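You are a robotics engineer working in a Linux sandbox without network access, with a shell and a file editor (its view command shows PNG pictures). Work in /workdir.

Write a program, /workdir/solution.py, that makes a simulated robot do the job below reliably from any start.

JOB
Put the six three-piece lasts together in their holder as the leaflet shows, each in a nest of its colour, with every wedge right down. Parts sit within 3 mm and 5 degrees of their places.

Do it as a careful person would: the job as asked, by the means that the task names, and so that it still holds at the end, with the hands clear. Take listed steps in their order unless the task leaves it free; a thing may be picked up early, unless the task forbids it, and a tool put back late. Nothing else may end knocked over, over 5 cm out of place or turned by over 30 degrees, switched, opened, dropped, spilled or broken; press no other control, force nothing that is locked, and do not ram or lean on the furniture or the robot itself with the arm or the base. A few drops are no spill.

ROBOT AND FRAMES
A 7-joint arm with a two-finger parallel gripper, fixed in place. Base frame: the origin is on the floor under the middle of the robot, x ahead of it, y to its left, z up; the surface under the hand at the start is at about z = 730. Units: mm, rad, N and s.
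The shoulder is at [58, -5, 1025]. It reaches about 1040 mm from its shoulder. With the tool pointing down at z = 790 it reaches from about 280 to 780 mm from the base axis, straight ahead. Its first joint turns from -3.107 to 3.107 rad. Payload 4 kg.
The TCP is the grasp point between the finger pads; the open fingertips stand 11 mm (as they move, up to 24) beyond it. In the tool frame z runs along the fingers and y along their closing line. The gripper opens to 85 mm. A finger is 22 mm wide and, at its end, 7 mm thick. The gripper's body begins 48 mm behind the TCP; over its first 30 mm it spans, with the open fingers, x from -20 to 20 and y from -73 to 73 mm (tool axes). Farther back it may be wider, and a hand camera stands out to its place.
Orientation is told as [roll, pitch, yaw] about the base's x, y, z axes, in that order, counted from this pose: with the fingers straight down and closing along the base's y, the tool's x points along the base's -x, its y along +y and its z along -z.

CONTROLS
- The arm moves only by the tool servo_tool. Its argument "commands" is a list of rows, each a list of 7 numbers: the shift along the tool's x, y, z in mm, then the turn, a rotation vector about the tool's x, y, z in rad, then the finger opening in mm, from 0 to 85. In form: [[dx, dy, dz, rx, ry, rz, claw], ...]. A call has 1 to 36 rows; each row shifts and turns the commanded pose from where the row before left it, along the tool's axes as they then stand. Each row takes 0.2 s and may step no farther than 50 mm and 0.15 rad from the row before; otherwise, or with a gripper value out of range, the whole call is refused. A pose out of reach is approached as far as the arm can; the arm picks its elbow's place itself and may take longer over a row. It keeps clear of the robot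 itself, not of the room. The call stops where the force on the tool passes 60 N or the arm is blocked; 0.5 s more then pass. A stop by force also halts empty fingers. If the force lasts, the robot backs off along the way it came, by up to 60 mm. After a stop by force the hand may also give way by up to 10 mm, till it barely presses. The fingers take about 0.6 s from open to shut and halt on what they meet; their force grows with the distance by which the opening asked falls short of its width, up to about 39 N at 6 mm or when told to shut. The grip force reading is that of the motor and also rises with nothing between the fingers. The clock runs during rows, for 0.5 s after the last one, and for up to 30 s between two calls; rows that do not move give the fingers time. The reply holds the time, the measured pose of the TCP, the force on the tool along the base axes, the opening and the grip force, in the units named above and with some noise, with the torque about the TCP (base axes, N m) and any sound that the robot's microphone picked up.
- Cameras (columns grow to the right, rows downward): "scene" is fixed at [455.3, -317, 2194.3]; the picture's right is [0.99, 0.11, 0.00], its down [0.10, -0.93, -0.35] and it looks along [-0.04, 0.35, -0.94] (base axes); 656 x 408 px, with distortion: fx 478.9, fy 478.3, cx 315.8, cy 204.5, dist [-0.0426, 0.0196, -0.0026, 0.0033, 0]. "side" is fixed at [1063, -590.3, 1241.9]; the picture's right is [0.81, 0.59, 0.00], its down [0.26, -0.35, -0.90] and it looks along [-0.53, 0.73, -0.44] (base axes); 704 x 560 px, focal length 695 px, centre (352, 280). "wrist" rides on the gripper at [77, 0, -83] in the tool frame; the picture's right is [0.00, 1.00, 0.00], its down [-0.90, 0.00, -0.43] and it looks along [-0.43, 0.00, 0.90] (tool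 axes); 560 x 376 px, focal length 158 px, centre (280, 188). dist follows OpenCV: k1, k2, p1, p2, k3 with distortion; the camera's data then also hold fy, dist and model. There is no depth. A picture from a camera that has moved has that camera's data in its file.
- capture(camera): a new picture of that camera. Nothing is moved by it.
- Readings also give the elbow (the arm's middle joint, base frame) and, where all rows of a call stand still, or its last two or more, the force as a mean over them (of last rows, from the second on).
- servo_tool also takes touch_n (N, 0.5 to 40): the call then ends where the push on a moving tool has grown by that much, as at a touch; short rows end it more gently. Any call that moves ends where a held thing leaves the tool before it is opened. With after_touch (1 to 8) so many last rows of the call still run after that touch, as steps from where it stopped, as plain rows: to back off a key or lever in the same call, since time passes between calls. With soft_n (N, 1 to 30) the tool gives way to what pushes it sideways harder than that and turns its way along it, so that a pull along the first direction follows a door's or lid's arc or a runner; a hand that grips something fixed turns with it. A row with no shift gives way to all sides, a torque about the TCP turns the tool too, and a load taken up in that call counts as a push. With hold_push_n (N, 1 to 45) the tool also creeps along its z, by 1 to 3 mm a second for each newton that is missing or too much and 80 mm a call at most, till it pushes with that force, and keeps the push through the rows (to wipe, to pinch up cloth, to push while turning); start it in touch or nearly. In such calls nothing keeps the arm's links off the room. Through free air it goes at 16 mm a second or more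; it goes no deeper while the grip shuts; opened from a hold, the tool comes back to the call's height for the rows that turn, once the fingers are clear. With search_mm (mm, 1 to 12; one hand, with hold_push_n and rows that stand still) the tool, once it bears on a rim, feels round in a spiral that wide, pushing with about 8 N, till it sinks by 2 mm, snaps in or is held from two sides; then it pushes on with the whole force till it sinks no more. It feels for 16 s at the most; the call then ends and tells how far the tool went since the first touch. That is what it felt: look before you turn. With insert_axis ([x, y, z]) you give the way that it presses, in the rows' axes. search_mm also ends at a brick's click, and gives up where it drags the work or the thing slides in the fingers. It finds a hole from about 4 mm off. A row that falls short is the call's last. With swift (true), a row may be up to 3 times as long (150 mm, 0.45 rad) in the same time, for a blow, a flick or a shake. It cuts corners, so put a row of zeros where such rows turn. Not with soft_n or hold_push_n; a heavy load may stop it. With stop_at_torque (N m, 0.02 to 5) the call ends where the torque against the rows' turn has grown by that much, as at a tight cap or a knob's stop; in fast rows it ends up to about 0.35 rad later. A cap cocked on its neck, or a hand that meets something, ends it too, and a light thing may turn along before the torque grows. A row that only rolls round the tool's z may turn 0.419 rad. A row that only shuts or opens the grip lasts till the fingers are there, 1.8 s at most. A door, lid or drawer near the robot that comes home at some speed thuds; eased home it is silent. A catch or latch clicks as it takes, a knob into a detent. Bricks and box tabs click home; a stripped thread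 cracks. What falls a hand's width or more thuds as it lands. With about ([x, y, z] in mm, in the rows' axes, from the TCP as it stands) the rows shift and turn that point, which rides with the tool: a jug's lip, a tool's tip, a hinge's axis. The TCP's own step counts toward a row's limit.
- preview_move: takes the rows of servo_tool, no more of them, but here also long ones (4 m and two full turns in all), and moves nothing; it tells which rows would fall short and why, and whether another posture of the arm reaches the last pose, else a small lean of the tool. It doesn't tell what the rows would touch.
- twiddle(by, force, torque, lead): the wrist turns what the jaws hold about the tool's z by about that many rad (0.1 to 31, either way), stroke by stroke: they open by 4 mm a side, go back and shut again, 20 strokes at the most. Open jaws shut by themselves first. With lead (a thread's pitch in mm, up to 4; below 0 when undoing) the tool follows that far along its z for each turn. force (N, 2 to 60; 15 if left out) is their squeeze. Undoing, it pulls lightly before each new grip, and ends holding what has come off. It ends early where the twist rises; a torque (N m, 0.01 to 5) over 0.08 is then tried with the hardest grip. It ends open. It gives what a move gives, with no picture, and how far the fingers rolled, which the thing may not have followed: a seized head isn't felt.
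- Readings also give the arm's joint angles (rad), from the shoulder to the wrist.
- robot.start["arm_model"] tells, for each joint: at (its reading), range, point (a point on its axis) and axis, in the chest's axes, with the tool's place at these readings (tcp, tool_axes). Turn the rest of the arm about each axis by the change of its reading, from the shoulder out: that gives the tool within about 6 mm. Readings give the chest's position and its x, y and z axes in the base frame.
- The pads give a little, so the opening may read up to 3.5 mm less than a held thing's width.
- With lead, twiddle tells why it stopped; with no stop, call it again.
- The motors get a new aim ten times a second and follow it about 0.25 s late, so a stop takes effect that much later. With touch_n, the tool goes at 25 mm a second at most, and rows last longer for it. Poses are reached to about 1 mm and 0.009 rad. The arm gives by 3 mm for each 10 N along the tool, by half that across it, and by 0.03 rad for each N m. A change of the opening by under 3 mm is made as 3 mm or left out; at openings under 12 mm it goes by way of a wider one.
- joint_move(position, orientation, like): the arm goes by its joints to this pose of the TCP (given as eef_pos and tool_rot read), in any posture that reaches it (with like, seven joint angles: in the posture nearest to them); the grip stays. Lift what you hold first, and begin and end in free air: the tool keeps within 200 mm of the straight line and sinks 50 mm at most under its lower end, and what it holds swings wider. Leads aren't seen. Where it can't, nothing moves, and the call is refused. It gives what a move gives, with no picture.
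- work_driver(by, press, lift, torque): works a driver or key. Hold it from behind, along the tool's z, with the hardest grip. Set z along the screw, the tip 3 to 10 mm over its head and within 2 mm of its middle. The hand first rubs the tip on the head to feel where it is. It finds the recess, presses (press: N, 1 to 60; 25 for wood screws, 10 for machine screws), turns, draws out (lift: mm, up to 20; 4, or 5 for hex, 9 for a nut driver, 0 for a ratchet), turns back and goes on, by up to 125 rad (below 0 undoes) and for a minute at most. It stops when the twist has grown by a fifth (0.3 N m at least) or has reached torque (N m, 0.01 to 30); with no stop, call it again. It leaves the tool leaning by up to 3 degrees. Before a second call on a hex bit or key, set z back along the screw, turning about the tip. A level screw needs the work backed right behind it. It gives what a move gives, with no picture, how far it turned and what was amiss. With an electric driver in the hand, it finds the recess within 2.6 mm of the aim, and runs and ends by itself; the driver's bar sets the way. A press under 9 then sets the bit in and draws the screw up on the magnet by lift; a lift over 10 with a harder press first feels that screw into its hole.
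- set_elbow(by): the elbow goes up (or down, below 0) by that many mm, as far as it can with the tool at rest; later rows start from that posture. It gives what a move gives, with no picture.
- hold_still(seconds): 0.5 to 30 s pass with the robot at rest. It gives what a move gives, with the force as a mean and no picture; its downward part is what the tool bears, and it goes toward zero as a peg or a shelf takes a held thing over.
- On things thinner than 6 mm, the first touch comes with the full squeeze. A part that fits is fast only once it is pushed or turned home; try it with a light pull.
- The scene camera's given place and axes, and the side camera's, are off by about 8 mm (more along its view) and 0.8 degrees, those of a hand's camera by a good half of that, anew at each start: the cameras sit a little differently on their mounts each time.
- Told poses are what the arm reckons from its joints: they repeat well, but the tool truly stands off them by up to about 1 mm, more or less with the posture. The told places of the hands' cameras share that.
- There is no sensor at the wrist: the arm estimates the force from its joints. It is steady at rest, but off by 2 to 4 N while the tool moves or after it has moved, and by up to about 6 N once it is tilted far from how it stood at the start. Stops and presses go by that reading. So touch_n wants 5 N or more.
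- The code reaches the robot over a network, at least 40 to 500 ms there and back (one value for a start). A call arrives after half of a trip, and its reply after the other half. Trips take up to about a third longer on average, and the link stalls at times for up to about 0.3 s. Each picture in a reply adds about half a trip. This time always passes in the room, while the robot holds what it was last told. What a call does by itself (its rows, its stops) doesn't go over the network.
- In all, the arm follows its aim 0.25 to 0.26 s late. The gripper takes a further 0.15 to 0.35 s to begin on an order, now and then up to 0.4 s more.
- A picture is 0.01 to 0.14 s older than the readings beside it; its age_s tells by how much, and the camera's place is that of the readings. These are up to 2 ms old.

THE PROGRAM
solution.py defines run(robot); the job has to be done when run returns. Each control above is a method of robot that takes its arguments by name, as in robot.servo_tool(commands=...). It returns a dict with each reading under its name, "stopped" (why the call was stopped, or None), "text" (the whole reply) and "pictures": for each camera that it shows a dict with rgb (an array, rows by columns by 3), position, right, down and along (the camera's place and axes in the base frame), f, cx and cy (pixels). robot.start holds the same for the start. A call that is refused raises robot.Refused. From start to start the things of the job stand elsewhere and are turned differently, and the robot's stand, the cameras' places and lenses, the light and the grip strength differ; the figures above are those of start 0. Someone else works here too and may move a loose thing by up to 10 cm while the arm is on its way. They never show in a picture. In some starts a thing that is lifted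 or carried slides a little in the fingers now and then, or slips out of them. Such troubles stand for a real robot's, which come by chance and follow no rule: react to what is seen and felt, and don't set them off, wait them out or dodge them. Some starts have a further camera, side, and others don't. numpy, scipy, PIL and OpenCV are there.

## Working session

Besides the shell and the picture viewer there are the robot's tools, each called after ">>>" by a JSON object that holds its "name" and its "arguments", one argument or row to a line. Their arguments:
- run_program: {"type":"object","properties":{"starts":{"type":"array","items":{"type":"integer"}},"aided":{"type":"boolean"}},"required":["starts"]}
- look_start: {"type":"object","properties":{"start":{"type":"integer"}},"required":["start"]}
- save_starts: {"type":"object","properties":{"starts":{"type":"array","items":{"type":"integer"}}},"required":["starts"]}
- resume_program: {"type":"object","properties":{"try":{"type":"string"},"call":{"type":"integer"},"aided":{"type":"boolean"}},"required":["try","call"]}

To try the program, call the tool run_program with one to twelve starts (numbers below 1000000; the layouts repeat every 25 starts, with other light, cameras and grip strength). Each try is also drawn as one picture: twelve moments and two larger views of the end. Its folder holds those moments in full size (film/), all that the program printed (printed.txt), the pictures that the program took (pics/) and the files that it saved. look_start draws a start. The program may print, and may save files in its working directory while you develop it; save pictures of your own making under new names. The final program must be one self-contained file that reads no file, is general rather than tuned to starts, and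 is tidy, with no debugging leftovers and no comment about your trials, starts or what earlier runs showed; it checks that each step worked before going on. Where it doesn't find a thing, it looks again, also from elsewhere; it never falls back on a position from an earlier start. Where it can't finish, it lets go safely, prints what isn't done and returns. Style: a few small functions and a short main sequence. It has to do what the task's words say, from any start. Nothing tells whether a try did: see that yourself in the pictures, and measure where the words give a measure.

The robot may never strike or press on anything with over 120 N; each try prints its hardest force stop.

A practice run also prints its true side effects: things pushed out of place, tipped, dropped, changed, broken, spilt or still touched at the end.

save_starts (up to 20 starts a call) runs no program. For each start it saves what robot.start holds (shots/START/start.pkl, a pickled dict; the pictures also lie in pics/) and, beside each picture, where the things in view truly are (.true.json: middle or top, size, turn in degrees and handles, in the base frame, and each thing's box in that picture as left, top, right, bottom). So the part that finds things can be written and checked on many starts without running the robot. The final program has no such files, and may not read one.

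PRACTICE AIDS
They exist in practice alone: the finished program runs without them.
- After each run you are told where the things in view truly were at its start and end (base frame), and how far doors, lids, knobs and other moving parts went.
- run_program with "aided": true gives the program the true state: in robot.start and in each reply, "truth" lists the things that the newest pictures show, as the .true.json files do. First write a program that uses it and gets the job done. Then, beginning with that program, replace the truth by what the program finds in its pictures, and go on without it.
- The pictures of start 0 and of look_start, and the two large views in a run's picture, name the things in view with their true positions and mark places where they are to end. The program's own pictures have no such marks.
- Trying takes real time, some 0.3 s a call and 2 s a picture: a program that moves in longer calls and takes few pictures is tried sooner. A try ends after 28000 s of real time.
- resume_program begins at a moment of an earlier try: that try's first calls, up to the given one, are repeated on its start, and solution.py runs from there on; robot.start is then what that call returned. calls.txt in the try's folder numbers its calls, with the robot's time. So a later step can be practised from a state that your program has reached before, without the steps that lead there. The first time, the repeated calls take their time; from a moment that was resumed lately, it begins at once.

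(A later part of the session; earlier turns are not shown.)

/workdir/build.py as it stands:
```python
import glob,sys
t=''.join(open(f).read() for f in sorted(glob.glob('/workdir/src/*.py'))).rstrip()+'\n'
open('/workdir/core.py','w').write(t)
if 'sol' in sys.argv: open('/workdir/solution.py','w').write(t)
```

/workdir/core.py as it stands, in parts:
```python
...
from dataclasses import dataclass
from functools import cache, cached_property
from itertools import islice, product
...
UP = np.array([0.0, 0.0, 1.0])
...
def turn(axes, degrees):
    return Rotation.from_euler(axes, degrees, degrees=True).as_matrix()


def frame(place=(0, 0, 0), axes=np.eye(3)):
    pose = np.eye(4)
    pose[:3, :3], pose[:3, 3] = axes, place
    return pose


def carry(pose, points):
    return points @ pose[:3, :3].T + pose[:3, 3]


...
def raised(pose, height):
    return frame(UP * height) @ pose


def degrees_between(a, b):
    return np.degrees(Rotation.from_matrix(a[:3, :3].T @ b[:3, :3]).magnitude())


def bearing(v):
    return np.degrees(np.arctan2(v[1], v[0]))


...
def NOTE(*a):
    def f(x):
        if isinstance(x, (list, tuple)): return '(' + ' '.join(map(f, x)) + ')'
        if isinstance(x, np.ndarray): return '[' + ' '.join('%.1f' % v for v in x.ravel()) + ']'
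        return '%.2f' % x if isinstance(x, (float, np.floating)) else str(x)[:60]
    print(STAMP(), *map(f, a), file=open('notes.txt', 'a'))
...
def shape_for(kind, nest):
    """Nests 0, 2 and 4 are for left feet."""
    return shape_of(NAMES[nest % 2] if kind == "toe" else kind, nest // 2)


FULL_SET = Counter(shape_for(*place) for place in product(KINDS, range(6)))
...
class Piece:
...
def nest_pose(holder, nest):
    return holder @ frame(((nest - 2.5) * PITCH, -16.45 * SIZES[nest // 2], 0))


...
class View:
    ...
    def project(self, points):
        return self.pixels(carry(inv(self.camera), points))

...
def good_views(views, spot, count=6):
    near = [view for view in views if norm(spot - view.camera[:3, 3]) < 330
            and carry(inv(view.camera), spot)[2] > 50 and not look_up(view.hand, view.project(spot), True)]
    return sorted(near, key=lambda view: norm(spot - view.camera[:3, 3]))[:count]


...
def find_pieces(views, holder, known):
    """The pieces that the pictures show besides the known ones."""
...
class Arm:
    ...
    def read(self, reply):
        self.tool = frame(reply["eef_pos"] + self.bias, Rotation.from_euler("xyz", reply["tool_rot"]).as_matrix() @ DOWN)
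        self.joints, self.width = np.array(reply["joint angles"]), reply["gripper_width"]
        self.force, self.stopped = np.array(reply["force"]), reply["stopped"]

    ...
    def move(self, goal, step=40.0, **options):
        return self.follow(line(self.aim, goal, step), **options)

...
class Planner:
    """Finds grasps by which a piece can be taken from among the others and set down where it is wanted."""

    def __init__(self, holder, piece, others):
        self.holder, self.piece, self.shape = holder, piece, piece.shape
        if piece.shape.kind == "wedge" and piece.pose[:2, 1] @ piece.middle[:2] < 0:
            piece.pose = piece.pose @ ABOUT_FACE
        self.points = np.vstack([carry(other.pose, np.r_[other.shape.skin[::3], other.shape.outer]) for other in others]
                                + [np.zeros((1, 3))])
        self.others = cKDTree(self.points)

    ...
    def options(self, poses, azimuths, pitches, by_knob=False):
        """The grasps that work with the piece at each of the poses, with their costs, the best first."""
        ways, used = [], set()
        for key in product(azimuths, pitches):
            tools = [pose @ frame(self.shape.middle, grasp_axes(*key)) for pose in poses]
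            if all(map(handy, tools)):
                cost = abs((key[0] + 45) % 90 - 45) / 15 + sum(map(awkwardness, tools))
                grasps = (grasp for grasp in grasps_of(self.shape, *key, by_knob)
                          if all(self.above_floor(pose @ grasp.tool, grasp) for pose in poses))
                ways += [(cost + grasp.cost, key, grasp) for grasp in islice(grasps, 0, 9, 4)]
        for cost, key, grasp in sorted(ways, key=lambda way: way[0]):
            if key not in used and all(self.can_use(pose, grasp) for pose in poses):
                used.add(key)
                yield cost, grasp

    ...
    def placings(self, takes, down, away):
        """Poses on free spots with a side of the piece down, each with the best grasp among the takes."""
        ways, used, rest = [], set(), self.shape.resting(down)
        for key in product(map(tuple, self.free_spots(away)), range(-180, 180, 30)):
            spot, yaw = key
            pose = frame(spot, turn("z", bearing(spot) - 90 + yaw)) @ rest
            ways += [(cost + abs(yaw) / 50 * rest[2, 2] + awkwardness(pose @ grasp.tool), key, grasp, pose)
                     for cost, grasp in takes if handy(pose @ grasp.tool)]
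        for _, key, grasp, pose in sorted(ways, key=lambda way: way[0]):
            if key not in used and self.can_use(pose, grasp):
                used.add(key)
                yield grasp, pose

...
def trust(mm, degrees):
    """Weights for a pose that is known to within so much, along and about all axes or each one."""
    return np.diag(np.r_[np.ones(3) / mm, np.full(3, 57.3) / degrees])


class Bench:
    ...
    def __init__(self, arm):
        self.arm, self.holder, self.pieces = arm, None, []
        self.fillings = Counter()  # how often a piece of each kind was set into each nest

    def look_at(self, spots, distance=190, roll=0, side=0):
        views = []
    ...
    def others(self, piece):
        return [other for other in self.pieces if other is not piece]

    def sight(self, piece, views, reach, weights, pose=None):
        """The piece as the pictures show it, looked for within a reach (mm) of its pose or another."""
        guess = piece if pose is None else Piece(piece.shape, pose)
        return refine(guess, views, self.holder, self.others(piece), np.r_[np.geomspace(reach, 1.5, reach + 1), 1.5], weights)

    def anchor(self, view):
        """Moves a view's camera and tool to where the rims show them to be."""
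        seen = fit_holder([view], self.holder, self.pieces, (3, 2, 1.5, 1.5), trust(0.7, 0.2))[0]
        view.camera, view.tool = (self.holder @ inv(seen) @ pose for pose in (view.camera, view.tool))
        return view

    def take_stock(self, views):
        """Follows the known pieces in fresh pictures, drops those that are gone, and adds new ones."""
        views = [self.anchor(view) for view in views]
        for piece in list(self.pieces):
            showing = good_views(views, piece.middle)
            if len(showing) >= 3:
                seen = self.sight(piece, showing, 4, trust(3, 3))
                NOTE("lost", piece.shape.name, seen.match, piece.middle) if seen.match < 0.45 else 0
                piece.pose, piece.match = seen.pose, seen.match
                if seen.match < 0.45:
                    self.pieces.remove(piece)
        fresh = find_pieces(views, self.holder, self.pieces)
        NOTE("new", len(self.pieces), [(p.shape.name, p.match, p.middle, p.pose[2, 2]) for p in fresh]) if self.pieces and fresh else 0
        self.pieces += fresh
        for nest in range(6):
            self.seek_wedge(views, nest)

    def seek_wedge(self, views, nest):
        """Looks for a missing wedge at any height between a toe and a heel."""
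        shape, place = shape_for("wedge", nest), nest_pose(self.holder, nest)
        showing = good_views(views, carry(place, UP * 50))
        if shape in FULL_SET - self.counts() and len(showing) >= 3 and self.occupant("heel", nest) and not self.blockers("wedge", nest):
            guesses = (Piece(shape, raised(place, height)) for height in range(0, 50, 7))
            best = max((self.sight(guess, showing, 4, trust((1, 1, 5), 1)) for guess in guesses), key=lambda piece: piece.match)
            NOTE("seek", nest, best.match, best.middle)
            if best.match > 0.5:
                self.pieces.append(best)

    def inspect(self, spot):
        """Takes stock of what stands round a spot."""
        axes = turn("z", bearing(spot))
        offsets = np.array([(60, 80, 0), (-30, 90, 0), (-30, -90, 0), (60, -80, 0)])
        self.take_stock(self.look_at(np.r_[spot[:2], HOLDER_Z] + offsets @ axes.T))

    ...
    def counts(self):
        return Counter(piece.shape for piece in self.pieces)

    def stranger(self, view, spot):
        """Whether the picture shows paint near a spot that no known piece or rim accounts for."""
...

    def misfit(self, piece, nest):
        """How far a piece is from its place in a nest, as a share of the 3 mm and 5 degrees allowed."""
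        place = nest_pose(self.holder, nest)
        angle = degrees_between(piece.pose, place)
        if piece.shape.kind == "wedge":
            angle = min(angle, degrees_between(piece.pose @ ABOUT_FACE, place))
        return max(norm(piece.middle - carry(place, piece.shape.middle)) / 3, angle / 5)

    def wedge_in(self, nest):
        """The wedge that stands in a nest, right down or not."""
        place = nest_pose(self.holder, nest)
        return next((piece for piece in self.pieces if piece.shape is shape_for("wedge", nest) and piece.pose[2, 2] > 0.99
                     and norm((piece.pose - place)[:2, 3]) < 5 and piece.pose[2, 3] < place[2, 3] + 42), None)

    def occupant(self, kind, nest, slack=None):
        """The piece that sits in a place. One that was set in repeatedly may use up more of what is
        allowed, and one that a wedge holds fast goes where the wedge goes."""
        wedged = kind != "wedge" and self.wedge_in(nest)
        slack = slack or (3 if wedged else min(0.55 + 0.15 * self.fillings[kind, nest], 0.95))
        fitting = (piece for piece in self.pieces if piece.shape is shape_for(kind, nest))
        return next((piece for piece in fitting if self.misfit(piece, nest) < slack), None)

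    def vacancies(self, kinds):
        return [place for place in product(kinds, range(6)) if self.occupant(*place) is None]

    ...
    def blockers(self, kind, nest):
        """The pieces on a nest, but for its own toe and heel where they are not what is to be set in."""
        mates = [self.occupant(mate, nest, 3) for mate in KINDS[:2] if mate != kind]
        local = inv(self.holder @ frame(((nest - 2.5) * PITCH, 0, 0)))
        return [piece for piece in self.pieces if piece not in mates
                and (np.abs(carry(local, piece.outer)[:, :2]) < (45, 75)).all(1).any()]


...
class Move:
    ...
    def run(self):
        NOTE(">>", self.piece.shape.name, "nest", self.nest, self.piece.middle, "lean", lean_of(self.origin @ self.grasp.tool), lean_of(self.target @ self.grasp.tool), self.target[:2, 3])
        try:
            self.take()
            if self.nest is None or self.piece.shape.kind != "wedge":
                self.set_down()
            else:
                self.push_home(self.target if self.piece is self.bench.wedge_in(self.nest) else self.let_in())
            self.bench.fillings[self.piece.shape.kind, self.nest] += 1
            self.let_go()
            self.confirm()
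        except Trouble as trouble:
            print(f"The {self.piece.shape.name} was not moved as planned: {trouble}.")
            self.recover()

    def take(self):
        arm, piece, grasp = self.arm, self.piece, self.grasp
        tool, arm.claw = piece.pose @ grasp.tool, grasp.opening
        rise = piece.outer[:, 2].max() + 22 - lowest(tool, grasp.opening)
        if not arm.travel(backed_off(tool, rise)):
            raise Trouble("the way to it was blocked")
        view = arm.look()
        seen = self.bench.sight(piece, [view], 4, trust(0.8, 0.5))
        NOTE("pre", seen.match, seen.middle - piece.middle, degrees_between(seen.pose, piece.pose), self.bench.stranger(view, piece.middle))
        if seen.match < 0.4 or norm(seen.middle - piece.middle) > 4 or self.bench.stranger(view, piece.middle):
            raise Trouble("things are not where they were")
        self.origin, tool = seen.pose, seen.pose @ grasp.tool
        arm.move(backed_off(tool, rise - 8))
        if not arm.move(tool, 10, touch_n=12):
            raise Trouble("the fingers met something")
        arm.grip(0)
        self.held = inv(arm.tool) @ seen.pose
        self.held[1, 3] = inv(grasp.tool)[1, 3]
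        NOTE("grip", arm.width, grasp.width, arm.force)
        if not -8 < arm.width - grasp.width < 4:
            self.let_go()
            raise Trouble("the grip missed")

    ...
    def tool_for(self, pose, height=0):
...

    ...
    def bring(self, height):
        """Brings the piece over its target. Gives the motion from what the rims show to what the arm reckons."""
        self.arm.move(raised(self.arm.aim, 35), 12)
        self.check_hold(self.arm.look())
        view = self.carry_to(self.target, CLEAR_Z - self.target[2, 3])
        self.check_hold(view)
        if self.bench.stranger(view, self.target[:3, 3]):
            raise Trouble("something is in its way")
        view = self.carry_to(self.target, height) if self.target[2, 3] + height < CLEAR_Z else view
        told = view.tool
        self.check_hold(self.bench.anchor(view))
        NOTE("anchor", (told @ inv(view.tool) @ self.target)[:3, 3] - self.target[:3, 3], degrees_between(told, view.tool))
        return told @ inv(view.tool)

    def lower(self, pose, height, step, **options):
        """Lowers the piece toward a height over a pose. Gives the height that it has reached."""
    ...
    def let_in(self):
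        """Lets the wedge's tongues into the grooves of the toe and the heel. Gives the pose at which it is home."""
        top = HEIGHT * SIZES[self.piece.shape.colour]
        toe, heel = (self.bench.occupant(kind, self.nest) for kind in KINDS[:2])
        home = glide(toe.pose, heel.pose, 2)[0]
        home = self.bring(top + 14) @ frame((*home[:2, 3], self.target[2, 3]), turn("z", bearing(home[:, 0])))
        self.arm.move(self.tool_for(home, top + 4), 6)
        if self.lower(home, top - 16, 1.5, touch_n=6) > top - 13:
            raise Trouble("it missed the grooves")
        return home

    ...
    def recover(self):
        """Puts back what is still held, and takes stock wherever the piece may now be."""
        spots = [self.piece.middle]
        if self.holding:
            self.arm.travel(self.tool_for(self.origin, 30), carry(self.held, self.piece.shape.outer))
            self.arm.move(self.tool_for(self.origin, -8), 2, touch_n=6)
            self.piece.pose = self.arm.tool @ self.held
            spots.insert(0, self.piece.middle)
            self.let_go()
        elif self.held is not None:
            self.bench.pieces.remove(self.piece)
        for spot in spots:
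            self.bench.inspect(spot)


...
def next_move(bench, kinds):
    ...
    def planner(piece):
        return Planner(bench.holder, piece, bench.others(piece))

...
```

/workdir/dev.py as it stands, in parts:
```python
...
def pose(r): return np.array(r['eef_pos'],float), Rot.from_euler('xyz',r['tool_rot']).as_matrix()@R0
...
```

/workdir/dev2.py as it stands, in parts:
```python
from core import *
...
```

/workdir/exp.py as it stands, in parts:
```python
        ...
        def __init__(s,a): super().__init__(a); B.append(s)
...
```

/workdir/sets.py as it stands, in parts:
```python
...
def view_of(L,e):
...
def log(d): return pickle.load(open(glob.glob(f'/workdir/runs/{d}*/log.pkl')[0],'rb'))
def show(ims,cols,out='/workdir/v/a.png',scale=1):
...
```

```bash
cd /workdir && export OMP_NUM_THREADS=1 OPENBLAS_NUM_THREADS=1 && cat > /tmp/ed.py <<'E'
import re
def sub(f,a,b,n=1):
    p=f'/workdir/src/{f}.py'; t=open(p).read(); assert t.count(a)>=1,(f,a); assert n!=1 or t.count(a)==1,(f,a,t.count(a)); open(p,'w').write(t.replace(a,b))
def between(f,a,z,b):
    p=f'/workdir/src/{f}.py'; t=open(p).read(); i=t.index(a); j=t.index(z,i) if z else len(t); open(p,'w').write(t[:i]+b+t[j:])
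E
cp /tmp/ed.py ed.py; cat > e1.py <<'E'
from ed import *
between('60_bench','    def take_stock','    def inspect','''    def take_stock(self, views):
        """Follows the known pieces in fresh pictures, drops those that are gone, and adds new ones."""
        views, wedges = [self.anchor(view) for view in views], [self.wedge_in(nest) for nest in range(6)]
        for piece in list(self.pieces):
            showing = good_views(views, piece.middle)
            if len(showing) >= 3 and piece not in wedges:
                seen = self.sight(piece, showing, 4, trust(3, 3))
                NOTE("lost", piece.shape.name, seen.match, piece.middle) if seen.match < 0.43 else 0
                piece.pose, piece.match = seen.pose, seen.match
                if seen.match < 0.43:
                    self.pieces.remove(piece)
        fresh = find_pieces(views, self.holder, self.pieces)
        NOTE("new", len(self.pieces), [(p.shape.name, p.match, p.middle, p.pose[2, 2]) for p in fresh]) if self.pieces and fresh else 0
        self.pieces += fresh
        for nest in range(6):
            self.seek_wedge(views, nest)

    def seek_wedge(self, views, nest):
        """Looks afresh for a wedge between a toe and a heel, where only its height is open."""
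        shape, place, known = shape_for("wedge", nest), nest_pose(self.holder, nest), self.wedge_in(nest)
        missing = shape in FULL_SET - self.counts() and self.occupant("heel", nest) and not self.blockers("wedge", nest)
        showing = good_views(views, carry(place, UP * 50))
        if len(showing) >= 3 and (known or missing):
            self.pieces = self.others(known)
            guesses = (Piece(shape, raised(place, height)) for height in range(0, 50, 6))
            best = max((self.sight(guess, showing, 4, trust((1, 1, 5), 1)) for guess in guesses), key=lambda piece: piece.match)
            NOTE("seek", nest, best.match, best.pose[2, 3] - place[2, 3])
            if best.match > 0.42:
                self.pieces.append(best)

''')
between('60_bench','    def misfit','    def vacancies','''    def misfit(self, piece, nest):
        """How far a piece is from its place in a nest, as a share of the 3 mm and 5 degrees allowed."""
        place = nest_pose(self.holder, nest)
        if piece is self.wedge_in(nest):
            return (piece.pose - place)[2, 3] / 3
        return max(norm(piece.middle - carry(place, piece.shape.middle)) / 3, degrees_between(piece.pose, place) / 5)

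    def wedge_in(self, nest):
        """The wedge that stands in a nest, right down or not."""
        place = nest_pose(self.holder, nest)
        return next((piece for piece in self.pieces if piece.shape is shape_for("wedge", nest) and piece.pose[2, 2] > 0.99
                     and norm((piece.pose - place)[:2, 3]) < 5 and piece.pose[2, 3] < place[2, 3] + 48), None)

    def occupant(self, kind, nest, slack=None):
        """The piece that sits in a place. One that was set in repeatedly may use up more of what is
        allowed, and one that a wedge holds fast goes where the wedge goes."""
        wedged = kind != "wedge" and self.wedge_in(nest)
        slack = slack or (3 if wedged else min(0.55 + 0.15 * self.fillings[kind, nest], 0.95))
        fitting = (piece for piece in self.pieces if piece.shape is shape_for(kind, nest))
        return next((piece for piece in fitting if self.misfit(piece, nest) < slack), None)

''')
sub('60_bench','''        self.fillings = Counter()  # how often a piece of each kind was set into each nest
''','''        self.fillings = Counter()  # how often a piece of each kind was set into each nest
        self.failures = Counter()  # how often a move with a piece of each shape went wrong
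''')
sub('70_hands','''        if self.lower(home, top - 16, 1.5, touch_n=6) > top - 13:
            raise''','''        if self.lower(home, top - 16, 1.5, touch_n=10) > top - 6:
            self.arm.move(self.tool_for(home, top + 14), 4)
            raise''')
sub('70_hands','''            self.recover()

''','''            self.bench.failures[self.piece.shape] += 1
            self.recover()

    def obstructed(self, view, spot):
        """Whether something unknown lies near a spot. If looking has not cleared that up, the hand feels its way."""
        return self.bench.failures[self.piece.shape] < 3 and self.bench.stranger(view, spot)

''')
sub('70_hands','> 4 or self.bench.stranger(view, piece.middle):','> 4 or self.obstructed(view, piece.middle):')
sub('70_hands','if self.bench.stranger(view, self.target[:3, 3]):','if self.obstructed(view, self.target[:3, 3]):')
sub('70_hands','''        elif self.held is not None:
''','''        elif self.held is not None or self.bench.failures[self.piece.shape] % 2 == 0:
''')
sub('50_grasp','''    def __init__(self, holder, piece, others):
        self.holder, self.piece, self.shape = holder, piece, piece.shape
''','''    def __init__(self, holder, piece, others, failures=0):
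        self.holder, self.piece, self.shape = holder, piece, piece.shape
        self.whim = partial(np.random.default_rng(failures).uniform, 0, 3 * min(failures, 3))  # varies what has failed
''')
sub('50_grasp','+ sum(map(awkwardness, tools))','+ sum(map(awkwardness, tools)) + self.whim()')
sub('50_grasp','''            pose = frame(spot, turn("z", bearing(spot) - 90 + yaw)) @ rest
            ways += [(cost + abs(yaw) / 50 * rest[2, 2] + awkwardness''','''            pose, extra = frame(spot, turn("z", bearing(spot) - 90 + yaw)) @ rest, abs(yaw) / 50 * rest[2, 2] + self.whim()
            ways += [(cost + extra + awkwardness''')
sub('00_head','import cache, cached_property','import cache, cached_property, partial')
sub('80_main','Planner(bench.holder, piece, bench.others(piece))','Planner(bench.holder, piece, bench.others(piece), bench.failures[piece.shape])')
E
python3 e1.py && python3 build.py && python3 -c "import core" && cp exp.py solution.py
```

```text
(no output)
```

>>> {"name": "run_program", "arguments": {
  "starts": [5,10,0,2,7,16],
  "aided": true
}}

```text
start 5: the program ran to its end; ended at 1010 s after 560 calls; force stops 0; side effects: none; picture: runs/016_start5/film.png
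truly, at the start (base frame, mm): left last toe middle [344.0, 629.0, 765.0], turned 22.0 degrees; last heel middle [745.0, -87.0, 765.0], turned -94.0 degrees; last wedge middle [576.0, 124.0, 772.0], turned -158.0 degrees; right last toe middle [893.0, 67.0, 765.0], turned 1.0 degrees; last heel middle [191.0, 561.0, 747.0], turned -141.0 degrees; last wedge middle [407.0, 272.0, 772.0], turned -46.0 degrees; left last toe middle [947.0, -52.0, 764.0], turned -4.0 degrees; last heel middle [355.0, 197.0, 767.0], turned -49.0 degrees; last wedge middle [438.0, 148.0, 774.0], turned -50.0 degrees; right last toe middle [284.0, 439.0, 767.0], turned 42.0 degrees; last heel middle [571.0, -35.0, 767.0], turned -96.0 degrees; last wedge middle [588.0, 57.0, 774.0], turned 148.0 degrees; left last toe middle [827.0, -23.0, 769.0], turned 56.0 degrees; last heel middle [234.0, 595.0, 750.0], turned -140.0 degrees; last wedge middle [467.0, 55.0, 776.0], turned 72.0 degrees; right last toe middle [432.0, 532.0, 769.0], turned -42.0 degrees
truly, at the end (base frame, mm): left last toe middle [492.0, 438.0, 781.0], turned -45.0 degrees; last heel middle [503.0, 332.0, 781.0], turned -45.0 degrees; last wedge middle [522.0, 350.0, 788.0], turned -45.0 degrees; right last toe middle [550.0, 379.0, 781.0], turned -45.0 degrees; last heel middle [442.0, 389.0, 781.0], turned -45.0 degrees; last wedge middle [462.0, 408.0, 789.0], turned -46.0 degrees; left last toe middle [610.0, 321.0, 783.0], turned -46.0 degrees; last heel middle [559.0, 271.0, 783.0], turned -46.0 degrees; last wedge middle [579.0, 291.0, 790.0], turned -46.0 degrees; right last toe middle [669.0, 264.0, 783.0], turned -44.0 degrees; last heel middle [618.0, 212.0, 783.0], turned -46.0 degrees; last wedge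 middle [638.0, 232.0, 790.0], turned 134.0 degrees; left last toe middle [730.0, 206.0, 785.0], turned -46.0 degrees; last heel middle [673.0, 153.0, 785.0], turned -46.0 degrees; last wedge middle [754.0, 115.0, 792.0], turned 134.0 degrees; right last toe middle [787.0, 147.0, 785.0], turned -46.0 degrees
The blue right toe was not moved as planned: things are not where they were.
All six lasts are in their nests.

start 10: the program ran to its end; ended at 785 s after 506 calls; force stops 0; side effects: none; picture: runs/016_start10/film.png
truly, at the start (base frame, mm): left last toe middle [44.0, 529.0, 756.0], turned 134.0 degrees; last heel middle [835.0, -54.0, 756.0], turned 130.0 degrees; last wedge middle [495.0, 184.0, 772.0], turned -45.0 degrees; right last toe middle [793.0, -146.0, 756.0], turned -73.0 degrees; last heel middle [165.0, 491.0, 765.0], turned 1.0 degrees; last wedge middle [304.0, 345.0, 772.0], turned 19.0 degrees; left last toe middle [916.0, 12.0, 758.0], turned 139.0 degrees; last heel middle [221.0, 387.0, 767.0], turned 177.0 degrees; last wedge middle [368.0, 219.0, 774.0], turned -50.0 degrees; right last toe middle [247.0, 658.0, 767.0], turned 75.0 degrees; last heel middle [738.0, -196.0, 748.0], turned 54.0 degrees; last wedge middle [517.0, 111.0, 774.0], turned -45.0 degrees; left last toe middle [620.0, -35.0, 769.0], turned 113.0 degrees; last heel middle [201.0, 581.0, 769.0], turned 47.0 degrees; last wedge middle [424.0, 163.0, 776.0], turned -41.0 degrees; right last toe middle [265.0, 525.0, 769.0], turned -158.0 degrees
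truly, at the end (base frame, mm): left last toe middle [420.0, 508.0, 781.0], turned -46.0 degrees; last heel middle [431.0, 402.0, 781.0], turned -45.0 degrees; last wedge middle [450.0, 421.0, 788.0], turned -45.0 degrees; right last toe middle [479.0, 451.0, 781.0], turned -45.0 degrees; last heel middle [372.0, 461.0, 781.0], turned -46.0 degrees; last wedge middle [391.0, 480.0, 788.0], turned -46.0 degrees; left last toe middle [541.0, 393.0, 783.0], turned -46.0 degrees; last heel middle [487.0, 341.0, 783.0], turned -46.0 degrees; last wedge middle [567.0, 302.0, 790.0], turned -46.0 degrees; right last toe middle [598.0, 335.0, 783.0], turned -44.0 degrees; last heel middle [546.0, 281.0, 783.0], turned -44.0 degrees; last wedge middle [508.0, 361.0, 790.0], turned -46.0 degrees; left last toe middle [660.0, 276.0, 785.0], turned -44.0 degrees; last heel middle [603.0, 221.0, 785.0], turned -47.0 degrees; last wedge middle [627.0, 243.0, 792.0], turned -45.0 degrees; right last toe middle [716.0, 219.0, 785.0], turned -45.0 degrees
The yellow heel was not moved as planned: it is not seen where it was set down.
All six lasts are in their nests.

start 0: the program ran to its end; ended at 1198 s after 751 calls; force stops 0; side effects: none; picture: runs/016_start0/film.png
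truly, at the start (base frame, mm): left last toe middle [313.0, 614.0, 763.0], turned -156.0 degrees; last heel middle [804.0, -162.0, 765.0], turned -70.0 degrees; last wedge middle [578.0, 133.0, 772.0], turned 179.0 degrees; right last toe middle [882.0, -83.0, 765.0], turned 83.0 degrees; last heel middle [108.0, 477.0, 756.0], turned 75.0 degrees; last wedge middle [425.0, 282.0, 772.0], turned -99.0 degrees; left last toe middle [888.0, 66.0, 767.0], turned 168.0 degrees; last heel middle [315.0, 291.0, 767.0], turned 96.0 degrees; last wedge middle [411.0, 122.0, 774.0], turned -33.0 degrees; right last toe middle [247.0, 541.0, 766.0], turned -138.0 degrees; last heel middle [535.0, 6.0, 767.0], turned -17.0 degrees; last wedge middle [641.0, 35.0, 774.0], turned 120.0 degrees; left last toe middle [687.0, -78.0, 769.0], turned 74.0 degrees; last heel middle [260.0, 329.0, 769.0], turned -45.0 degrees; last wedge middle [490.0, 67.0, 776.0], turned 121.0 degrees; right last toe middle [432.0, 532.0, 769.0], turned -42.0 degrees
truly, at the end (base frame, mm): left last toe middle [491.0, 437.0, 781.0], turned -46.0 degrees; last heel middle [233.0, 428.0, 756.0], turned -31.0 degrees; last wedge middle [649.0, -39.0, 772.0], turned 86.0 degrees; right last toe middle [566.0, 40.0, 750.0], turned 154.0 degrees; last heel middle [108.0, 477.0, 756.0], turned 75.0 degrees; last wedge middle [425.0, 282.0, 772.0], turned -99.0 degrees; left last toe middle [610.0, 320.0, 783.0], turned -45.0 degrees; last heel middle [315.0, 291.0, 767.0], turned 96.0 degrees; last wedge middle [411.0, 122.0, 774.0], turned -33.0 degrees; right last toe middle [667.0, 263.0, 783.0], turned -45.0 degrees; last heel middle [420.0, 525.0, 767.0], turned -39.0 degrees; last wedge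 middle [493.0, 146.0, 774.0], turned 107.0 degrees; left last toe middle [729.0, 205.0, 785.0], turned -45.0 degrees; last heel middle [260.0, 329.0, 769.0], turned -45.0 degrees; last wedge middle [735.0, -123.0, 776.0], turned 80.0 degrees; right last toe middle [787.0, 148.0, 785.0], turned -45.0 degrees
The green right toe was not moved as planned: it slipped out.
The green right toe was not moved as planned: the grip missed.
The green right toe was not moved as planned: the grip missed.
The green right toe was not moved as planned: the grip missed.
The green right toe was not moved as planned: the grip missed.
The green right toe was not moved as planned: it is not seen where it was set down.
The green right toe was not moved as planned: it is not seen where it was set down.
The green right toe was not moved as planned: it is not seen where it was set down.
The green right toe was not moved as planned: it is not seen where it was set down.
The green right toe was not moved as planned: it slipped out.
The green right toe was not moved as planned: it is not seen where it was set down.
The green right toe was not moved as planned: it is not seen where it was set down.
Stopped, as too many moves have failed. Not done: green right toe in nest 2, green heel in nest 1, green heel in nest 2, yellow heel in nest 3, yellow heel in nest 4, blue heel in nest 5, blue heel in nest 6, green wedge in nest 1, green wedge in nest 2, yellow wedge in nest 3, yellow wedge in nest 4, blue wedge in nest 5, blue wedge in nest 6.

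start 2: the program ran to its end; ended at 1616 s after 946 calls; force stops 0; side effects: none; picture: runs/016_start2/film.png
truly, at the start (base frame, mm): left last toe middle [627.0, 116.0, 765.0], turned -25.0 degrees; last heel middle [483.0, -681.0, 756.0], turned 68.0 degrees; last wedge middle [430.0, -270.0, 772.0], turned -90.0 degrees; right last toe middle [615.0, -509.0, 765.0], turned -92.0 degrees; last heel middle [334.0, 169.0, 765.0], turned -104.0 degrees; last wedge middle [405.0, -59.0, 772.0], turned -93.0 degrees; left last toe middle [601.0, -658.0, 764.0], turned -24.0 degrees; last heel middle [353.0, 35.0, 767.0], turned -147.0 degrees; last wedge middle [326.0, -158.0, 774.0], turned 100.0 degrees; right last toe middle [508.0, 121.0, 767.0], turned -85.0 degrees; last heel middle [337.0, -432.0, 767.0], turned 5.0 degrees; last wedge middle [416.0, -363.0, 774.0], turned 155.0 degrees; left last toe middle [491.0, -511.0, 769.0], turned -91.0 degrees; last heel middle [406.0, 137.0, 769.0], turned 132.0 degrees; last wedge middle [328.0, -245.0, 776.0], turned -100.0 degrees; right last toe middle [504.0, 248.0, 769.0], turned -49.0 degrees
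truly, at the end (base frame, mm): left last toe middle [608.0, 11.0, 781.0], turned -92.0 degrees; last heel middle [540.0, 13.0, 781.0], turned -90.0 degrees; last wedge middle [567.0, -70.0, 788.0], turned -92.0 degrees; right last toe middle [607.0, -70.0, 781.0], turned -92.0 degrees; last heel middle [540.0, -69.0, 781.0], turned -92.0 degrees; last wedge middle [567.0, 13.0, 788.0], turned -92.0 degrees; left last toe middle [610.0, -155.0, 783.0], turned -89.0 degrees; last heel middle [535.0, -154.0, 783.0], turned -91.0 degrees; last wedge middle [565.0, -154.0, 803.0], turned 89.0 degrees; right last toe middle [610.0, -236.0, 783.0], turned -90.0 degrees; last heel middle [536.0, -237.0, 783.0], turned -90.0 degrees; last wedge middle [565.0, -237.0, 790.0], turned -90.0 degrees; left last toe middle [612.0, -321.0, 785.0], turned -91.0 degrees; last heel middle [535.0, -320.0, 785.0], turned -90.0 degrees; last wedge middle [566.0, -320.0, 792.0], turned -90.0 degrees; right last toe middle [612.0, -402.0, 785.0], turned -89.0 degrees
The blue wedge was not moved as planned: the grip missed.
The yellow wedge was not moved as planned: it is not seen where it was set down.
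The yellow wedge was not moved as planned: it is not seen where it was set down.
The yellow heel was not moved as planned: something is in its way.
The yellow heel was not moved as planned: something is in its way.
The yellow heel was not moved as planned: it sits askew in the fingers.
The yellow heel was not moved as planned: things are not where they were.
The yellow wedge was not moved as planned: something is in its way.
The yellow heel was not moved as planned: things are not where they were.
The yellow wedge was not moved as planned: things are not where they were.
Stopped, as a piece cannot be found or taken. Not done: yellow wedge in nest 3.

start 7: the program ran to its end; ended at 817 s after 467 calls; force stops 0; side effects: none; picture: runs/016_start7/film.png
truly, at the start (base frame, mm): left last toe middle [558.0, 565.0, 761.0], turned -46.0 degrees; last heel middle [471.0, -194.0, 765.0], turned 104.0 degrees; last wedge middle [430.0, 30.0, 772.0], turned -90.0 degrees; right last toe middle [421.0, -318.0, 765.0], turned -141.0 degrees; last heel middle [350.0, 517.0, 765.0], turned 105.0 degrees; last wedge middle [394.0, 298.0, 772.0], turned -34.0 degrees; left last toe middle [532.0, -378.0, 758.0], turned 26.0 degrees; last heel middle [344.0, 385.0, 767.0], turned -110.0 degrees; last wedge middle [365.0, 145.0, 774.0], turned -95.0 degrees; right last toe middle [427.0, 411.0, 767.0], turned -38.0 degrees; last heel middle [362.0, -33.0, 767.0], turned -125.0 degrees; last wedge middle [421.0, -99.0, 774.0], turned -78.0 degrees; left last toe middle [657.0, -415.0, 760.0], turned -112.0 degrees; last heel middle [442.0, 621.0, 760.0], turned 111.0 degrees; last wedge middle [334.0, 49.0, 776.0], turned -123.0 degrees; right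 last toe middle [631.0, 421.0, 769.0], turned -87.0 degrees
truly, at the end (base frame, mm): left last toe middle [608.0, 311.0, 781.0], turned -90.0 degrees; last heel middle [540.0, 229.0, 781.0], turned -90.0 degrees; last wedge middle [566.0, 229.0, 788.0], turned -90.0 degrees; right last toe middle [607.0, 230.0, 781.0], turned -90.0 degrees; last heel middle [539.0, 311.0, 781.0], turned -88.0 degrees; last wedge middle [565.0, 311.0, 788.0], turned -88.0 degrees; left last toe middle [610.0, 146.0, 783.0], turned -91.0 degrees; last heel middle [535.0, 147.0, 783.0], turned -90.0 degrees; last wedge middle [564.0, 147.0, 790.0], turned -91.0 degrees; right last toe middle [610.0, 64.0, 783.0], turned -90.0 degrees; last heel middle [535.0, 63.0, 783.0], turned -90.0 degrees; last wedge middle [564.0, 63.0, 790.0], turned -90.0 degrees; left last toe middle [611.0, -21.0, 785.0], turned -91.0 degrees; last heel middle [533.0, -19.0, 785.0], turned -91.0 degrees; last wedge middle [564.0, -19.0, 792.0], turned -91.0 degrees; right last toe middle [612.0, -102.0, 785.0], turned -89.0 degrees
All six lasts are in their nests.

start 16: the program ran to its end; ended at 345 s after 215 calls; force stops 0; side effects: tl yellow left toe is still touched; picture: runs/016_start16/film.png
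truly, at the start (base frame, mm): left last toe middle [295.0, 542.0, 761.0], turned 54.0 degrees; last heel middle [974.0, -20.0, 765.0], turned 170.0 degrees; last wedge middle [612.0, 86.0, 772.0], turned -159.0 degrees; right last toe middle [820.0, -48.0, 765.0], turned 44.0 degrees; last heel middle [299.0, 372.0, 765.0], turned -6.0 degrees; last wedge middle [442.0, 237.0, 772.0], turned -46.0 degrees; left last toe middle [953.0, -126.0, 763.0], turned -78.0 degrees; last heel middle [345.0, 176.0, 767.0], turned -111.0 degrees; last wedge middle [479.0, 92.0, 774.0], turned 111.0 degrees; right last toe middle [380.0, 410.0, 767.0], turned -40.0 degrees; last heel middle [724.0, -56.0, 767.0], turned 18.0 degrees; last wedge middle [629.0, -16.0, 774.0], turned 129.0 degrees; left last toe middle [877.0, -247.0, 760.0], turned -120.0 degrees; last heel middle [226.0, 431.0, 769.0], turned -28.0 degrees; last wedge middle [530.0, 57.0, 776.0], turned -41.0 degrees; right last toe middle [467.0, 497.0, 769.0], turned -42.0 degrees
truly, at the end (base frame, mm): left last toe middle [527.0, 403.0, 781.0], turned -45.0 degrees; last heel middle [974.0, -20.0, 765.0], turned 170.0 degrees; last wedge middle [612.0, 86.0, 772.0], turned -159.0 degrees; right last toe middle [585.0, 345.0, 781.0], turned -45.0 degrees; last heel middle [299.0, 372.0, 765.0], turned -6.0 degrees; last wedge middle [442.0, 237.0, 772.0], turned -46.0 degrees; left last toe middle [250.0, 388.0, 1079.0], turned -102.0 degrees; last heel middle [345.0, 176.0, 767.0], turned -111.0 degrees; last wedge middle [479.0, 92.0, 774.0], turned 111.0 degrees; right last toe middle [703.0, 229.0, 783.0], turned -45.0 degrees; last heel middle [724.0, -56.0, 767.0], turned 18.0 degrees; last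 wedge middle [629.0, -16.0, 774.0], turned 129.0 degrees; left last toe middle [764.0, 168.0, 785.0], turned -45.0 degrees; last heel middle [226.0, 431.0, 769.0], turned -28.0 degrees; last wedge middle [530.0, 57.0, 776.0], turned -41.0 degrees; right last toe middle [821.0, 112.0, 785.0], turned -45.0 degrees
Stopped, as it found no way there; nothing moved. Not done: yellow left toe in nest 3, green heel in nest 1, green heel in nest 2, yellow heel in nest 3, yellow heel in nest 4, blue heel in nest 5, blue heel in nest 6, green wedge in nest 1, green wedge in nest 2, yellow wedge in nest 3, yellow wedge in nest 4, blue wedge in nest 5, blue wedge in nest 6.
```

```bash
cd /workdir; tail -22 runs/016_start16/notes.txt | cut -c1-200; echo; grep -n "stop\|unwind" runs/016_*/notes.txt | cut -c1-220
```

```text
78|265 grip 54.50 55.45 [0.2 0.2 0.2]
79|267 hold 0.82 [-0.1 0.4 0.3] [0.0 0.9 -0.0] 54.50
80|272 hold 0.81 [-0.1 0.1 0.1] [-0.1 -0.0 0.0] 54.50
81|274 hold 0.81 [-0.1 -0.0 -0.0] [0.1 -0.2 0.2] 54.50
81|274 anchor [0.1 0.3 -0.2] 0.07
81|278 low -3 [0.3 -0.1 1.3] 0.06 True [-0.9 -0.2 1.5]
82|281 conf 0.54 [0.0 -1.0 0.0] 0.18
82|281 >> blue left toe nest 4 [869.3 -241.5 748.9] lean 24.95 25.00 [730.2 139.4]
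83|287 pre 0.77 [0.5 0.1 0.1] 0.11 False
83|295 grip 52.50 52.89 [-2.2 -0.4 1.6]
84|297 hold 0.77 [1.3 -0.7 -0.8] [0.3 0.4 -0.1] 52.50
85|302 hold 0.79 [0.1 -0.0 0.0] [0.1 0.1 -0.5] 52.50
86|305 hold 0.79 [0.4 0.1 -0.2] [-0.2 0.2 0.1] 52.50
86|305 anchor [0.4 -0.1 0.1] 0.28
86|309 low -3 [-0.0 0.8 0.9] 0.17 True [-2.2 -0.5 1.8]
87|312 conf 0.71 [1.2 -0.6 0.0] 0.24
87|312 >> yellow left toe nest None [943.6 -125.2 754.6] lean 37.93 45.00 [406.9 515.9]
88|321 pre 0.82 [0.5 0.4 0.4] 0.46 False
88|328 grip 51.20 51.71 [-1.1 -0.3 1.0]
89|330 hold 0.85 [1.2 0.3 -0.1] [-0.4 0.9 -0.1] 51.20
90|336 hold 0.85 [0.2 0.0 -0.4] [-0.2 -0.4 0.2] 51.20
90|336 unwind [1.8 1.4 1.4 1.2 -0.6 1.1 -1.1]

runs/016_start0/notes.txt:32:52|184 stop stopped in row 6: the held thing left the tool; the commande [438.8 -612.9 -2.0] 175.20 [-1.2 0.1 -0.3] [-0.1 1.2 -0.0 0.4 0.0 1.4 -0.0]
runs/016_start0/notes.txt:156:224|883 stop None [34.2 -71.7 -3.6] 63.30 [-1.3 0.9 -1.0] [-0.1 1.4 -0.3 0.1 0.2 2.0 1.2]
runs/016_start0/notes.txt:157:224|883 unwind [-0.1 1.4 -0.3 0.1 0.2 2.0 1.2]
runs/016_start0/notes.txt:158:224|884 stop None [274.9 -176.2 -220.8] 0.16 [-1.2 0.9 -1.1] [-0.1 1.4 -0.3 0.1 0.2 2.1 1.2]
runs/016_start0/notes.txt:164:229|914 stop stopped in row 3: the held thing left the tool; the commande [0.2 -0.1 0.4] 0.12 [-0.1 -1.2 -1.2] [-0.3 0.9 -0.4 1.3 0.2 0.9 1.0]
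runs/016_start16/notes.txt:52:90|336 unwind [1.8 1.4 1.4 1.2 -0.6 1.1 -1.1]
```

```bash
cd /workdir && awk '/>> .* wedge/{f=1} f' runs/016_start2/notes.txt | grep -v "hold\|anchor" | cut -c1-170 | head -120
```

```text
125|597 >> blue wedge nest 5 [432.0 -119.8 766.7] lean 0.52 0.01 [566.6 -402.7]
126|604 pre 0.75 [0.2 0.3 0.0] 0.24 False
126|609 grip 22.10 13.57 [1.7 0.5 2.4]
130|623 >> green wedge nest 0 [407.5 -58.7 764.4] lean 0.52 0.01 [568.4 13.1]
131|628 pre 0.71 [0.2 0.3 -0.4] 0.18 False
131|633 grip 14.80 13.81 [0.0 -0.2 5.8]
134|645 low 35.30 [-0.2 -0.2 35.5] 0.19 False [0.7 -1.1 2.0]
134|647 low 0 [-0.5 0.7 3.7] 0.33 False [-0.8 -1.1 5.7]
134|648 low -7 [-0.9 0.5 -1.8] 0.27 False [-1.3 -0.4 9.1]
134|650 low -14 [-0.9 0.6 -1.9] 0.43 False [-5.4 -1.1 22.0]
135|654 conf 0.54 [-0.3 1.7 -0.0] 0.09
135|654 >> green wedge nest 1 [432.7 -270.1 764.7] lean 1.08 0.01 [568.5 -70.1]
136|658 pre 0.66 [0.0 -0.1 -0.2] 0.35 False
136|663 grip 14.80 13.81 [-0.2 -1.2 2.2]
139|676 low 35.30 [0.2 -0.0 36.0] 0.25 False [1.1 -2.3 1.5]
139|678 low 0 [0.2 -0.1 2.2] 0.27 False [-1.0 -1.1 5.2]
139|680 low -7 [-0.5 -0.3 -1.8] 0.32 False [-3.2 -0.8 12.7]
139|681 low -14 [-0.1 -0.1 -1.9] 0.17 False [-5.7 -1.1 25.3]
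140|685 conf 0.49 [-0.6 1.2 -0.0] 0.24
140|685 >> yellow wedge nest 3 [418.4 -363.2 765.9] lean 0.57 0.01 [567.6 -236.4]
141|692 pre 0.70 [-0.5 -0.1 0.0] 0.47 False
141|696 grip 14.80 13.53 [1.8 0.1 1.3]
144|711 low 38.71 [-0.1 0.7 39.4] 0.37 False [1.0 -0.1 2.1]
144|714 low 0 [0.7 2.6 5.6] 0.68 False [2.1 -1.2 10.2]
144|715 low -7 [1.1 2.2 -0.5] 0.66 False [1.7 0.4 11.8]
144|716 low -14 [0.7 2.9 -0.9] 0.78 False [-0.6 1.5 22.3]
145|720 conf 0.37 [0.3 0.6 0.0] 0.03
149|732 seek 1 0.51 -0.67
149|732 seek 3 0.57 -0.67
149|732 >> blue wedge nest 5 [432.6 -119.5 767.9] lean 0.01 0.01 [566.6 -402.7]
150|738 pre 0.72 [0.2 -0.2 -0.3] 0.16 False
150|743 grip 14.80 13.57 [0.8 -1.2 3.6]
153|756 low 42.70 [-0.3 -0.1 42.7] 0.15 False [0.3 0.3 2.7]
153|759 low 0 [1.2 1.5 4.2] 0.15 False [1.1 -0.6 7.5]
153|760 low -7 [1.4 1.5 -1.7] 0.16 False [-0.8 -0.5 6.7]
153|761 low -14 [1.4 1.6 -2.2] 0.21 False [-2.9 1.7 15.3]
154|766 conf 0.61 [1.0 1.1 -0.0] 0.26
154|766 >> blue wedge nest 4 [330.5 -245.2 767.8] lean 4.87 5.00 [566.6 -319.5]
155|770 pre 0.65 [0.1 -0.1 -0.2] 0.23 False
155|775 grip 14.80 13.57 [0.2 -1.2 3.9]
158|787 low 42.70 [0.2 -0.0 48.8] 0.23 False [-1.1 -0.3 9.4]
158|790 low 0 [-0.0 1.5 6.2] 0.35 False [1.3 -0.1 7.8]
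158|791 low -7 [-0.0 2.1 -0.7] 0.35 False [-0.5 1.4 7.8]
158|792 low -14 [-0.1 2.2 -0.7] 0.32 False [-3.9 4.0 18.7]
159|797 conf 0.46 [-0.1 -0.7 0.0] 0.04
159|797 >> yellow wedge nest 2 [328.6 -157.5 765.8] lean 0.58 0.01 [567.6 -153.2]
160|800 pre 0.72 [0.0 -0.3 -0.0] 0.13 False
160|805 grip 14.80 13.53 [3.2 -1.1 2.0]
163|818 low 38.71 [0.0 0.7 47.4] 0.26 True [0.5 -1.0 1.8]
163|821 low 0 [0.9 3.0 9.3] 0.78 False [-0.1 0.3 13.9]
163|822 low -7 [1.1 3.2 -1.2] 0.78 False [2.0 -0.6 10.0]
163|823 low -14 [2.5 2.1 -4.8] 0.79 False [0.8 -1.3 15.6]
163|824 low -21 [2.0 2.2 -5.3] 0.67 False [-4.2 0.2 27.7]
164|829 conf 0.34 [-0.6 1.2 -0.0] 0.07
168|840 seek 0 0.53 -1.26
168|840 seek 1 0.60 -1.27
168|840 seek 3 0.59 -0.65
195|928 seek 0 0.56 -1.11
195|928 seek 1 0.52 -1.11
195|928 seek 3 0.56 -0.77
195|928 seek 4 0.54 -1.23
195|928 seek 5 0.57 -1.40
199|950 seek 0 0.52 0.06
199|950 seek 1 0.54 -1.28
199|950 seek 3 0.62 -1.10
226|1046 new 16 ((yellow heel 0.52 [538.7 -152.9 778.9] 1.00))
226|1046 seek 0 0.56 -1.29
226|1046 seek 1 0.53 -1.04
226|1046 seek 3 0.54 -0.80
226|1046 seek 4 0.57 -0.61
226|1046 seek 5 0.54 -0.53
230|1070 new 16 ((yellow heel 0.59 [538.9 -153.2 779.3] 1.00))
230|1070 seek 0 0.51 -0.55
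230|1070 seek 1 0.54 -1.12
230|1070 seek 3 0.67 -0.30
230|1070 >> yellow heel nest 2 [538.9 -153.2 779.3] lean 2.50 0.01 [567.6 -153.2]
231|1077 pre 0.49 [0.2 -0.0 -0.1] 0.21 False
231|1084 grip 40.90 40.46 [3.5 -0.7 1.3]
237|1106 seek 0 0.49 -0.56
237|1106 seek 1 0.55 -0.93
237|1106 seek 3 0.66 -0.26
241|1119 seek 0 0.53 -0.22
241|1119 seek 1 0.55 -1.79
241|1119 seek 3 0.60 -0.60
241|1119 >> yellow heel nest 2 [538.9 -153.4 779.1] lean 2.32 0.01 [567.6 -153.2]
242|1124 pre 0.50 [0.1 0.2 -0.0] 0.18 False
242|1131 grip 40.30 40.46 [0.8 -1.6 0.9]
245|1142 low -3 [0.7 0.2 1.5] 0.14 True [-0.2 -0.8 2.8]
246|1145 conf 0.60 [0.5 -1.2 0.0] 0.60
273|1214 seek 0 0.52 -0.21
273|1214 seek 1 0.49 -0.84
273|1214 seek 3 0.59 -0.86
273|1214 seek 4 0.53 -0.97
273|1214 seek 5 0.54 -1.12
277|1232 new 16 ((yellow left toe 0.67 [605.5 -154.4 772.9] 1.00))
277|1232 seek 0 0.48 -1.41
277|1232 seek 1 0.57 -1.06
277|1232 seek 3 0.59 -0.69
277|1232 seek 4 0.63 -0.59
277|1232 >> yellow heel nest 2 [538.9 -154.0 778.9] lean 1.69 0.01 [567.6 -153.2]
278|1238 pre 0.55 [0.2 0.2 -0.0] 0.10 False
278|1245 grip 40.30 40.46 [0.2 -1.0 -0.1]
284|1269 seek 0 0.48 -0.58
284|1269 seek 1 0.56 -0.78
284|1269 seek 3 0.63 -0.84
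288|1282 seek 0 0.51 -0.15
288|1282 seek 1 0.56 -1.45
288|1282 seek 3 0.55 -0.65
288|1282 >> yellow heel nest 2 [538.8 -153.9 779.2] lean 6.25 5.00 [567.6 -153.2]
289|1288 pre 0.50 [0.2 -0.1 -0.2] 0.18 False
289|1294 grip 40.30 40.46 [1.5 -1.5 0.6]
295|1318 seek 0 0.50 0.28
295|1318 seek 1 0.55 -0.65
295|1318 seek 3 0.60 -0.92
299|1331 seek 0 0.50 -0.34
299|1331 seek 1 0.53 -0.92
299|1331 seek 3 0.62 -0.82
299|1331 >> yellow left toe nest 2 [606.8 -154.3 774.3] lean 4.31 5.00 [567.6 -153.2]
300|1338 pre 0.69 [0.2 -0.3 -0.1] 0.11 False
300|1345 grip 52.10 52.56 [2.7 -1.2 1.5]
```

```bash
cd /workdir && export OMP_NUM_THREADS=1 OPENBLAS_NUM_THREADS=1 && sed -n '/^159|797 >>/,/^168/p' runs/016_start2/notes.txt | cut -c1-170; cat > t1.py <<'E'
from sets import *
L=log('016_start2'); H=L['holder']; T=nest_pose(H,2)
ims=[]
for k in (125,162,163,164,165,166):
    v=view_of(L,k); print(k+1,[(t['name'][-5:],carry(inv(T),np.array(t['centre'])),t['yaw']-bearing(T[:,0]),t['tilt']) for t in v.truth if norm(np.array(t['centre'])[:2]-T[:2,3])<60])
    c=v.project(carry(T,UP*45)) if k>125 else v.project(np.array([432,-120,790.])); n=420; sc=3
    ims.append(cv2.warpAffine(255*(v.rgb/255)**.75,np.array([[sc,0,n/2-sc*c[0]],[0,sc,n/2-sc*c[1]]]),(n,n),flags=cv2.INTER_CUBIC))
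show(ims,3)
for k in (124,125,126,129): print(k,[(t['centre'],t['yaw']) for t in L['pics'][k]['truth'] if 'wedge' in t['name'] and norm(np.array(t['centre'])[:2]-[432,-120])<30])
print([(p.middle,bearing(p.pose[:,0])) for p in view_of(L,125).known if p.shape.name=='blue wedge'])
E
python3 t1.py
```

```text
159|797 >> yellow wedge nest 2 [328.6 -157.5 765.8] lean 0.58 0.01 [567.6 -153.2]
160|800 pre 0.72 [0.0 -0.3 -0.0] 0.13 False
160|805 grip 14.80 13.53 [3.2 -1.1 2.0]
161|807 hold 0.76 [-0.9 -0.1 0.8] [0.5 -0.6 -0.5] 14.80
162|810 hold 0.75 [0.1 0.1 0.0] [-0.2 0.8 -0.3] 14.80
163|812 hold 0.75 [-0.1 -0.0 0.1] [0.0 0.1 -0.1] 14.80
163|812 anchor [0.1 0.0 0.6] 0.01
163|818 low 38.71 [0.0 0.7 47.4] 0.26 True [0.5 -1.0 1.8]
163|821 low 0 [0.9 3.0 9.3] 0.78 False [-0.1 0.3 13.9]
163|822 low -7 [1.1 3.2 -1.2] 0.78 False [2.0 -0.6 10.0]
163|823 low -14 [2.5 2.1 -4.8] 0.79 False [0.8 -1.3 15.6]
163|824 low -21 [2.0 2.2 -5.3] 0.67 False [-4.2 0.2 27.7]
164|829 conf 0.34 [-0.6 1.2 -0.0] 0.07
168|840 seek 0 0.53 -1.26
126 [('t toe', array([ 1.79, 40.42, 27.91]), np.float64(-0.04067426336301594), 0), (' heel', array([ -0.26, -29.58,  27.91]), np.float64(-0.04067426336301594), 0)]
163 [('t toe', array([ 1.79, 40.42, 27.91]), np.float64(-0.04067426336301594), 0), (' heel', array([ -0.26, -29.58,  27.91]), np.float64(-0.04067426336301594), 0), ('wedge', array([ -0.23,  -1.58, 104.91]), np.float64(178.95932573663697), 0)]
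164 [('t toe', array([ 0.79, 42.42, 27.91]), np.float64(-1.040674263363016), 0), (' heel', array([ -0.26, -32.58,  27.91]), np.float64(0.9593257366369841), 0), ('wedge', array([-0.24, -1.58, 34.91]), np.float64(180.95932573663697), 2)]
165 [('t toe', array([ 0.79, 42.42, 27.91]), np.float64(-1.040674263363016), 0), (' heel', array([ -0.26, -32.58,  27.91]), np.float64(0.9593257366369841), 0), ('wedge', array([-0.24, -1.58, 34.91]), np.float64(180.95932573663697), 2)]
166 [('t toe', array([ 0.79, 42.42, 27.91]), np.float64(-1.040674263363016), 0), (' heel', array([ -0.26, -32.58,  27.91]), np.float64(0.9593257366369841), 0), ('wedge', array([-0.24, -1.58, 34.91]), np.float64(180.95932573663697), 2)]
167 [('t toe', array([ 0.79, 42.42, 27.91]), np.float64(-1.040674263363016), 0), (' heel', array([ -0.26, -32.58,  27.91]), np.float64(0.9593257366369841), 0), ('wedge', array([-0.24, -1.58, 34.91]), np.float64(180.95932573663697), 2)]
124 []
125 []
126 []
129 []
[(array([ 432.  , -119.81,  766.66]), np.float64(-90.12190454174916)), (array([ 330.64, -245.12,  767.47]), np.float64(-101.12519214505134))]
```

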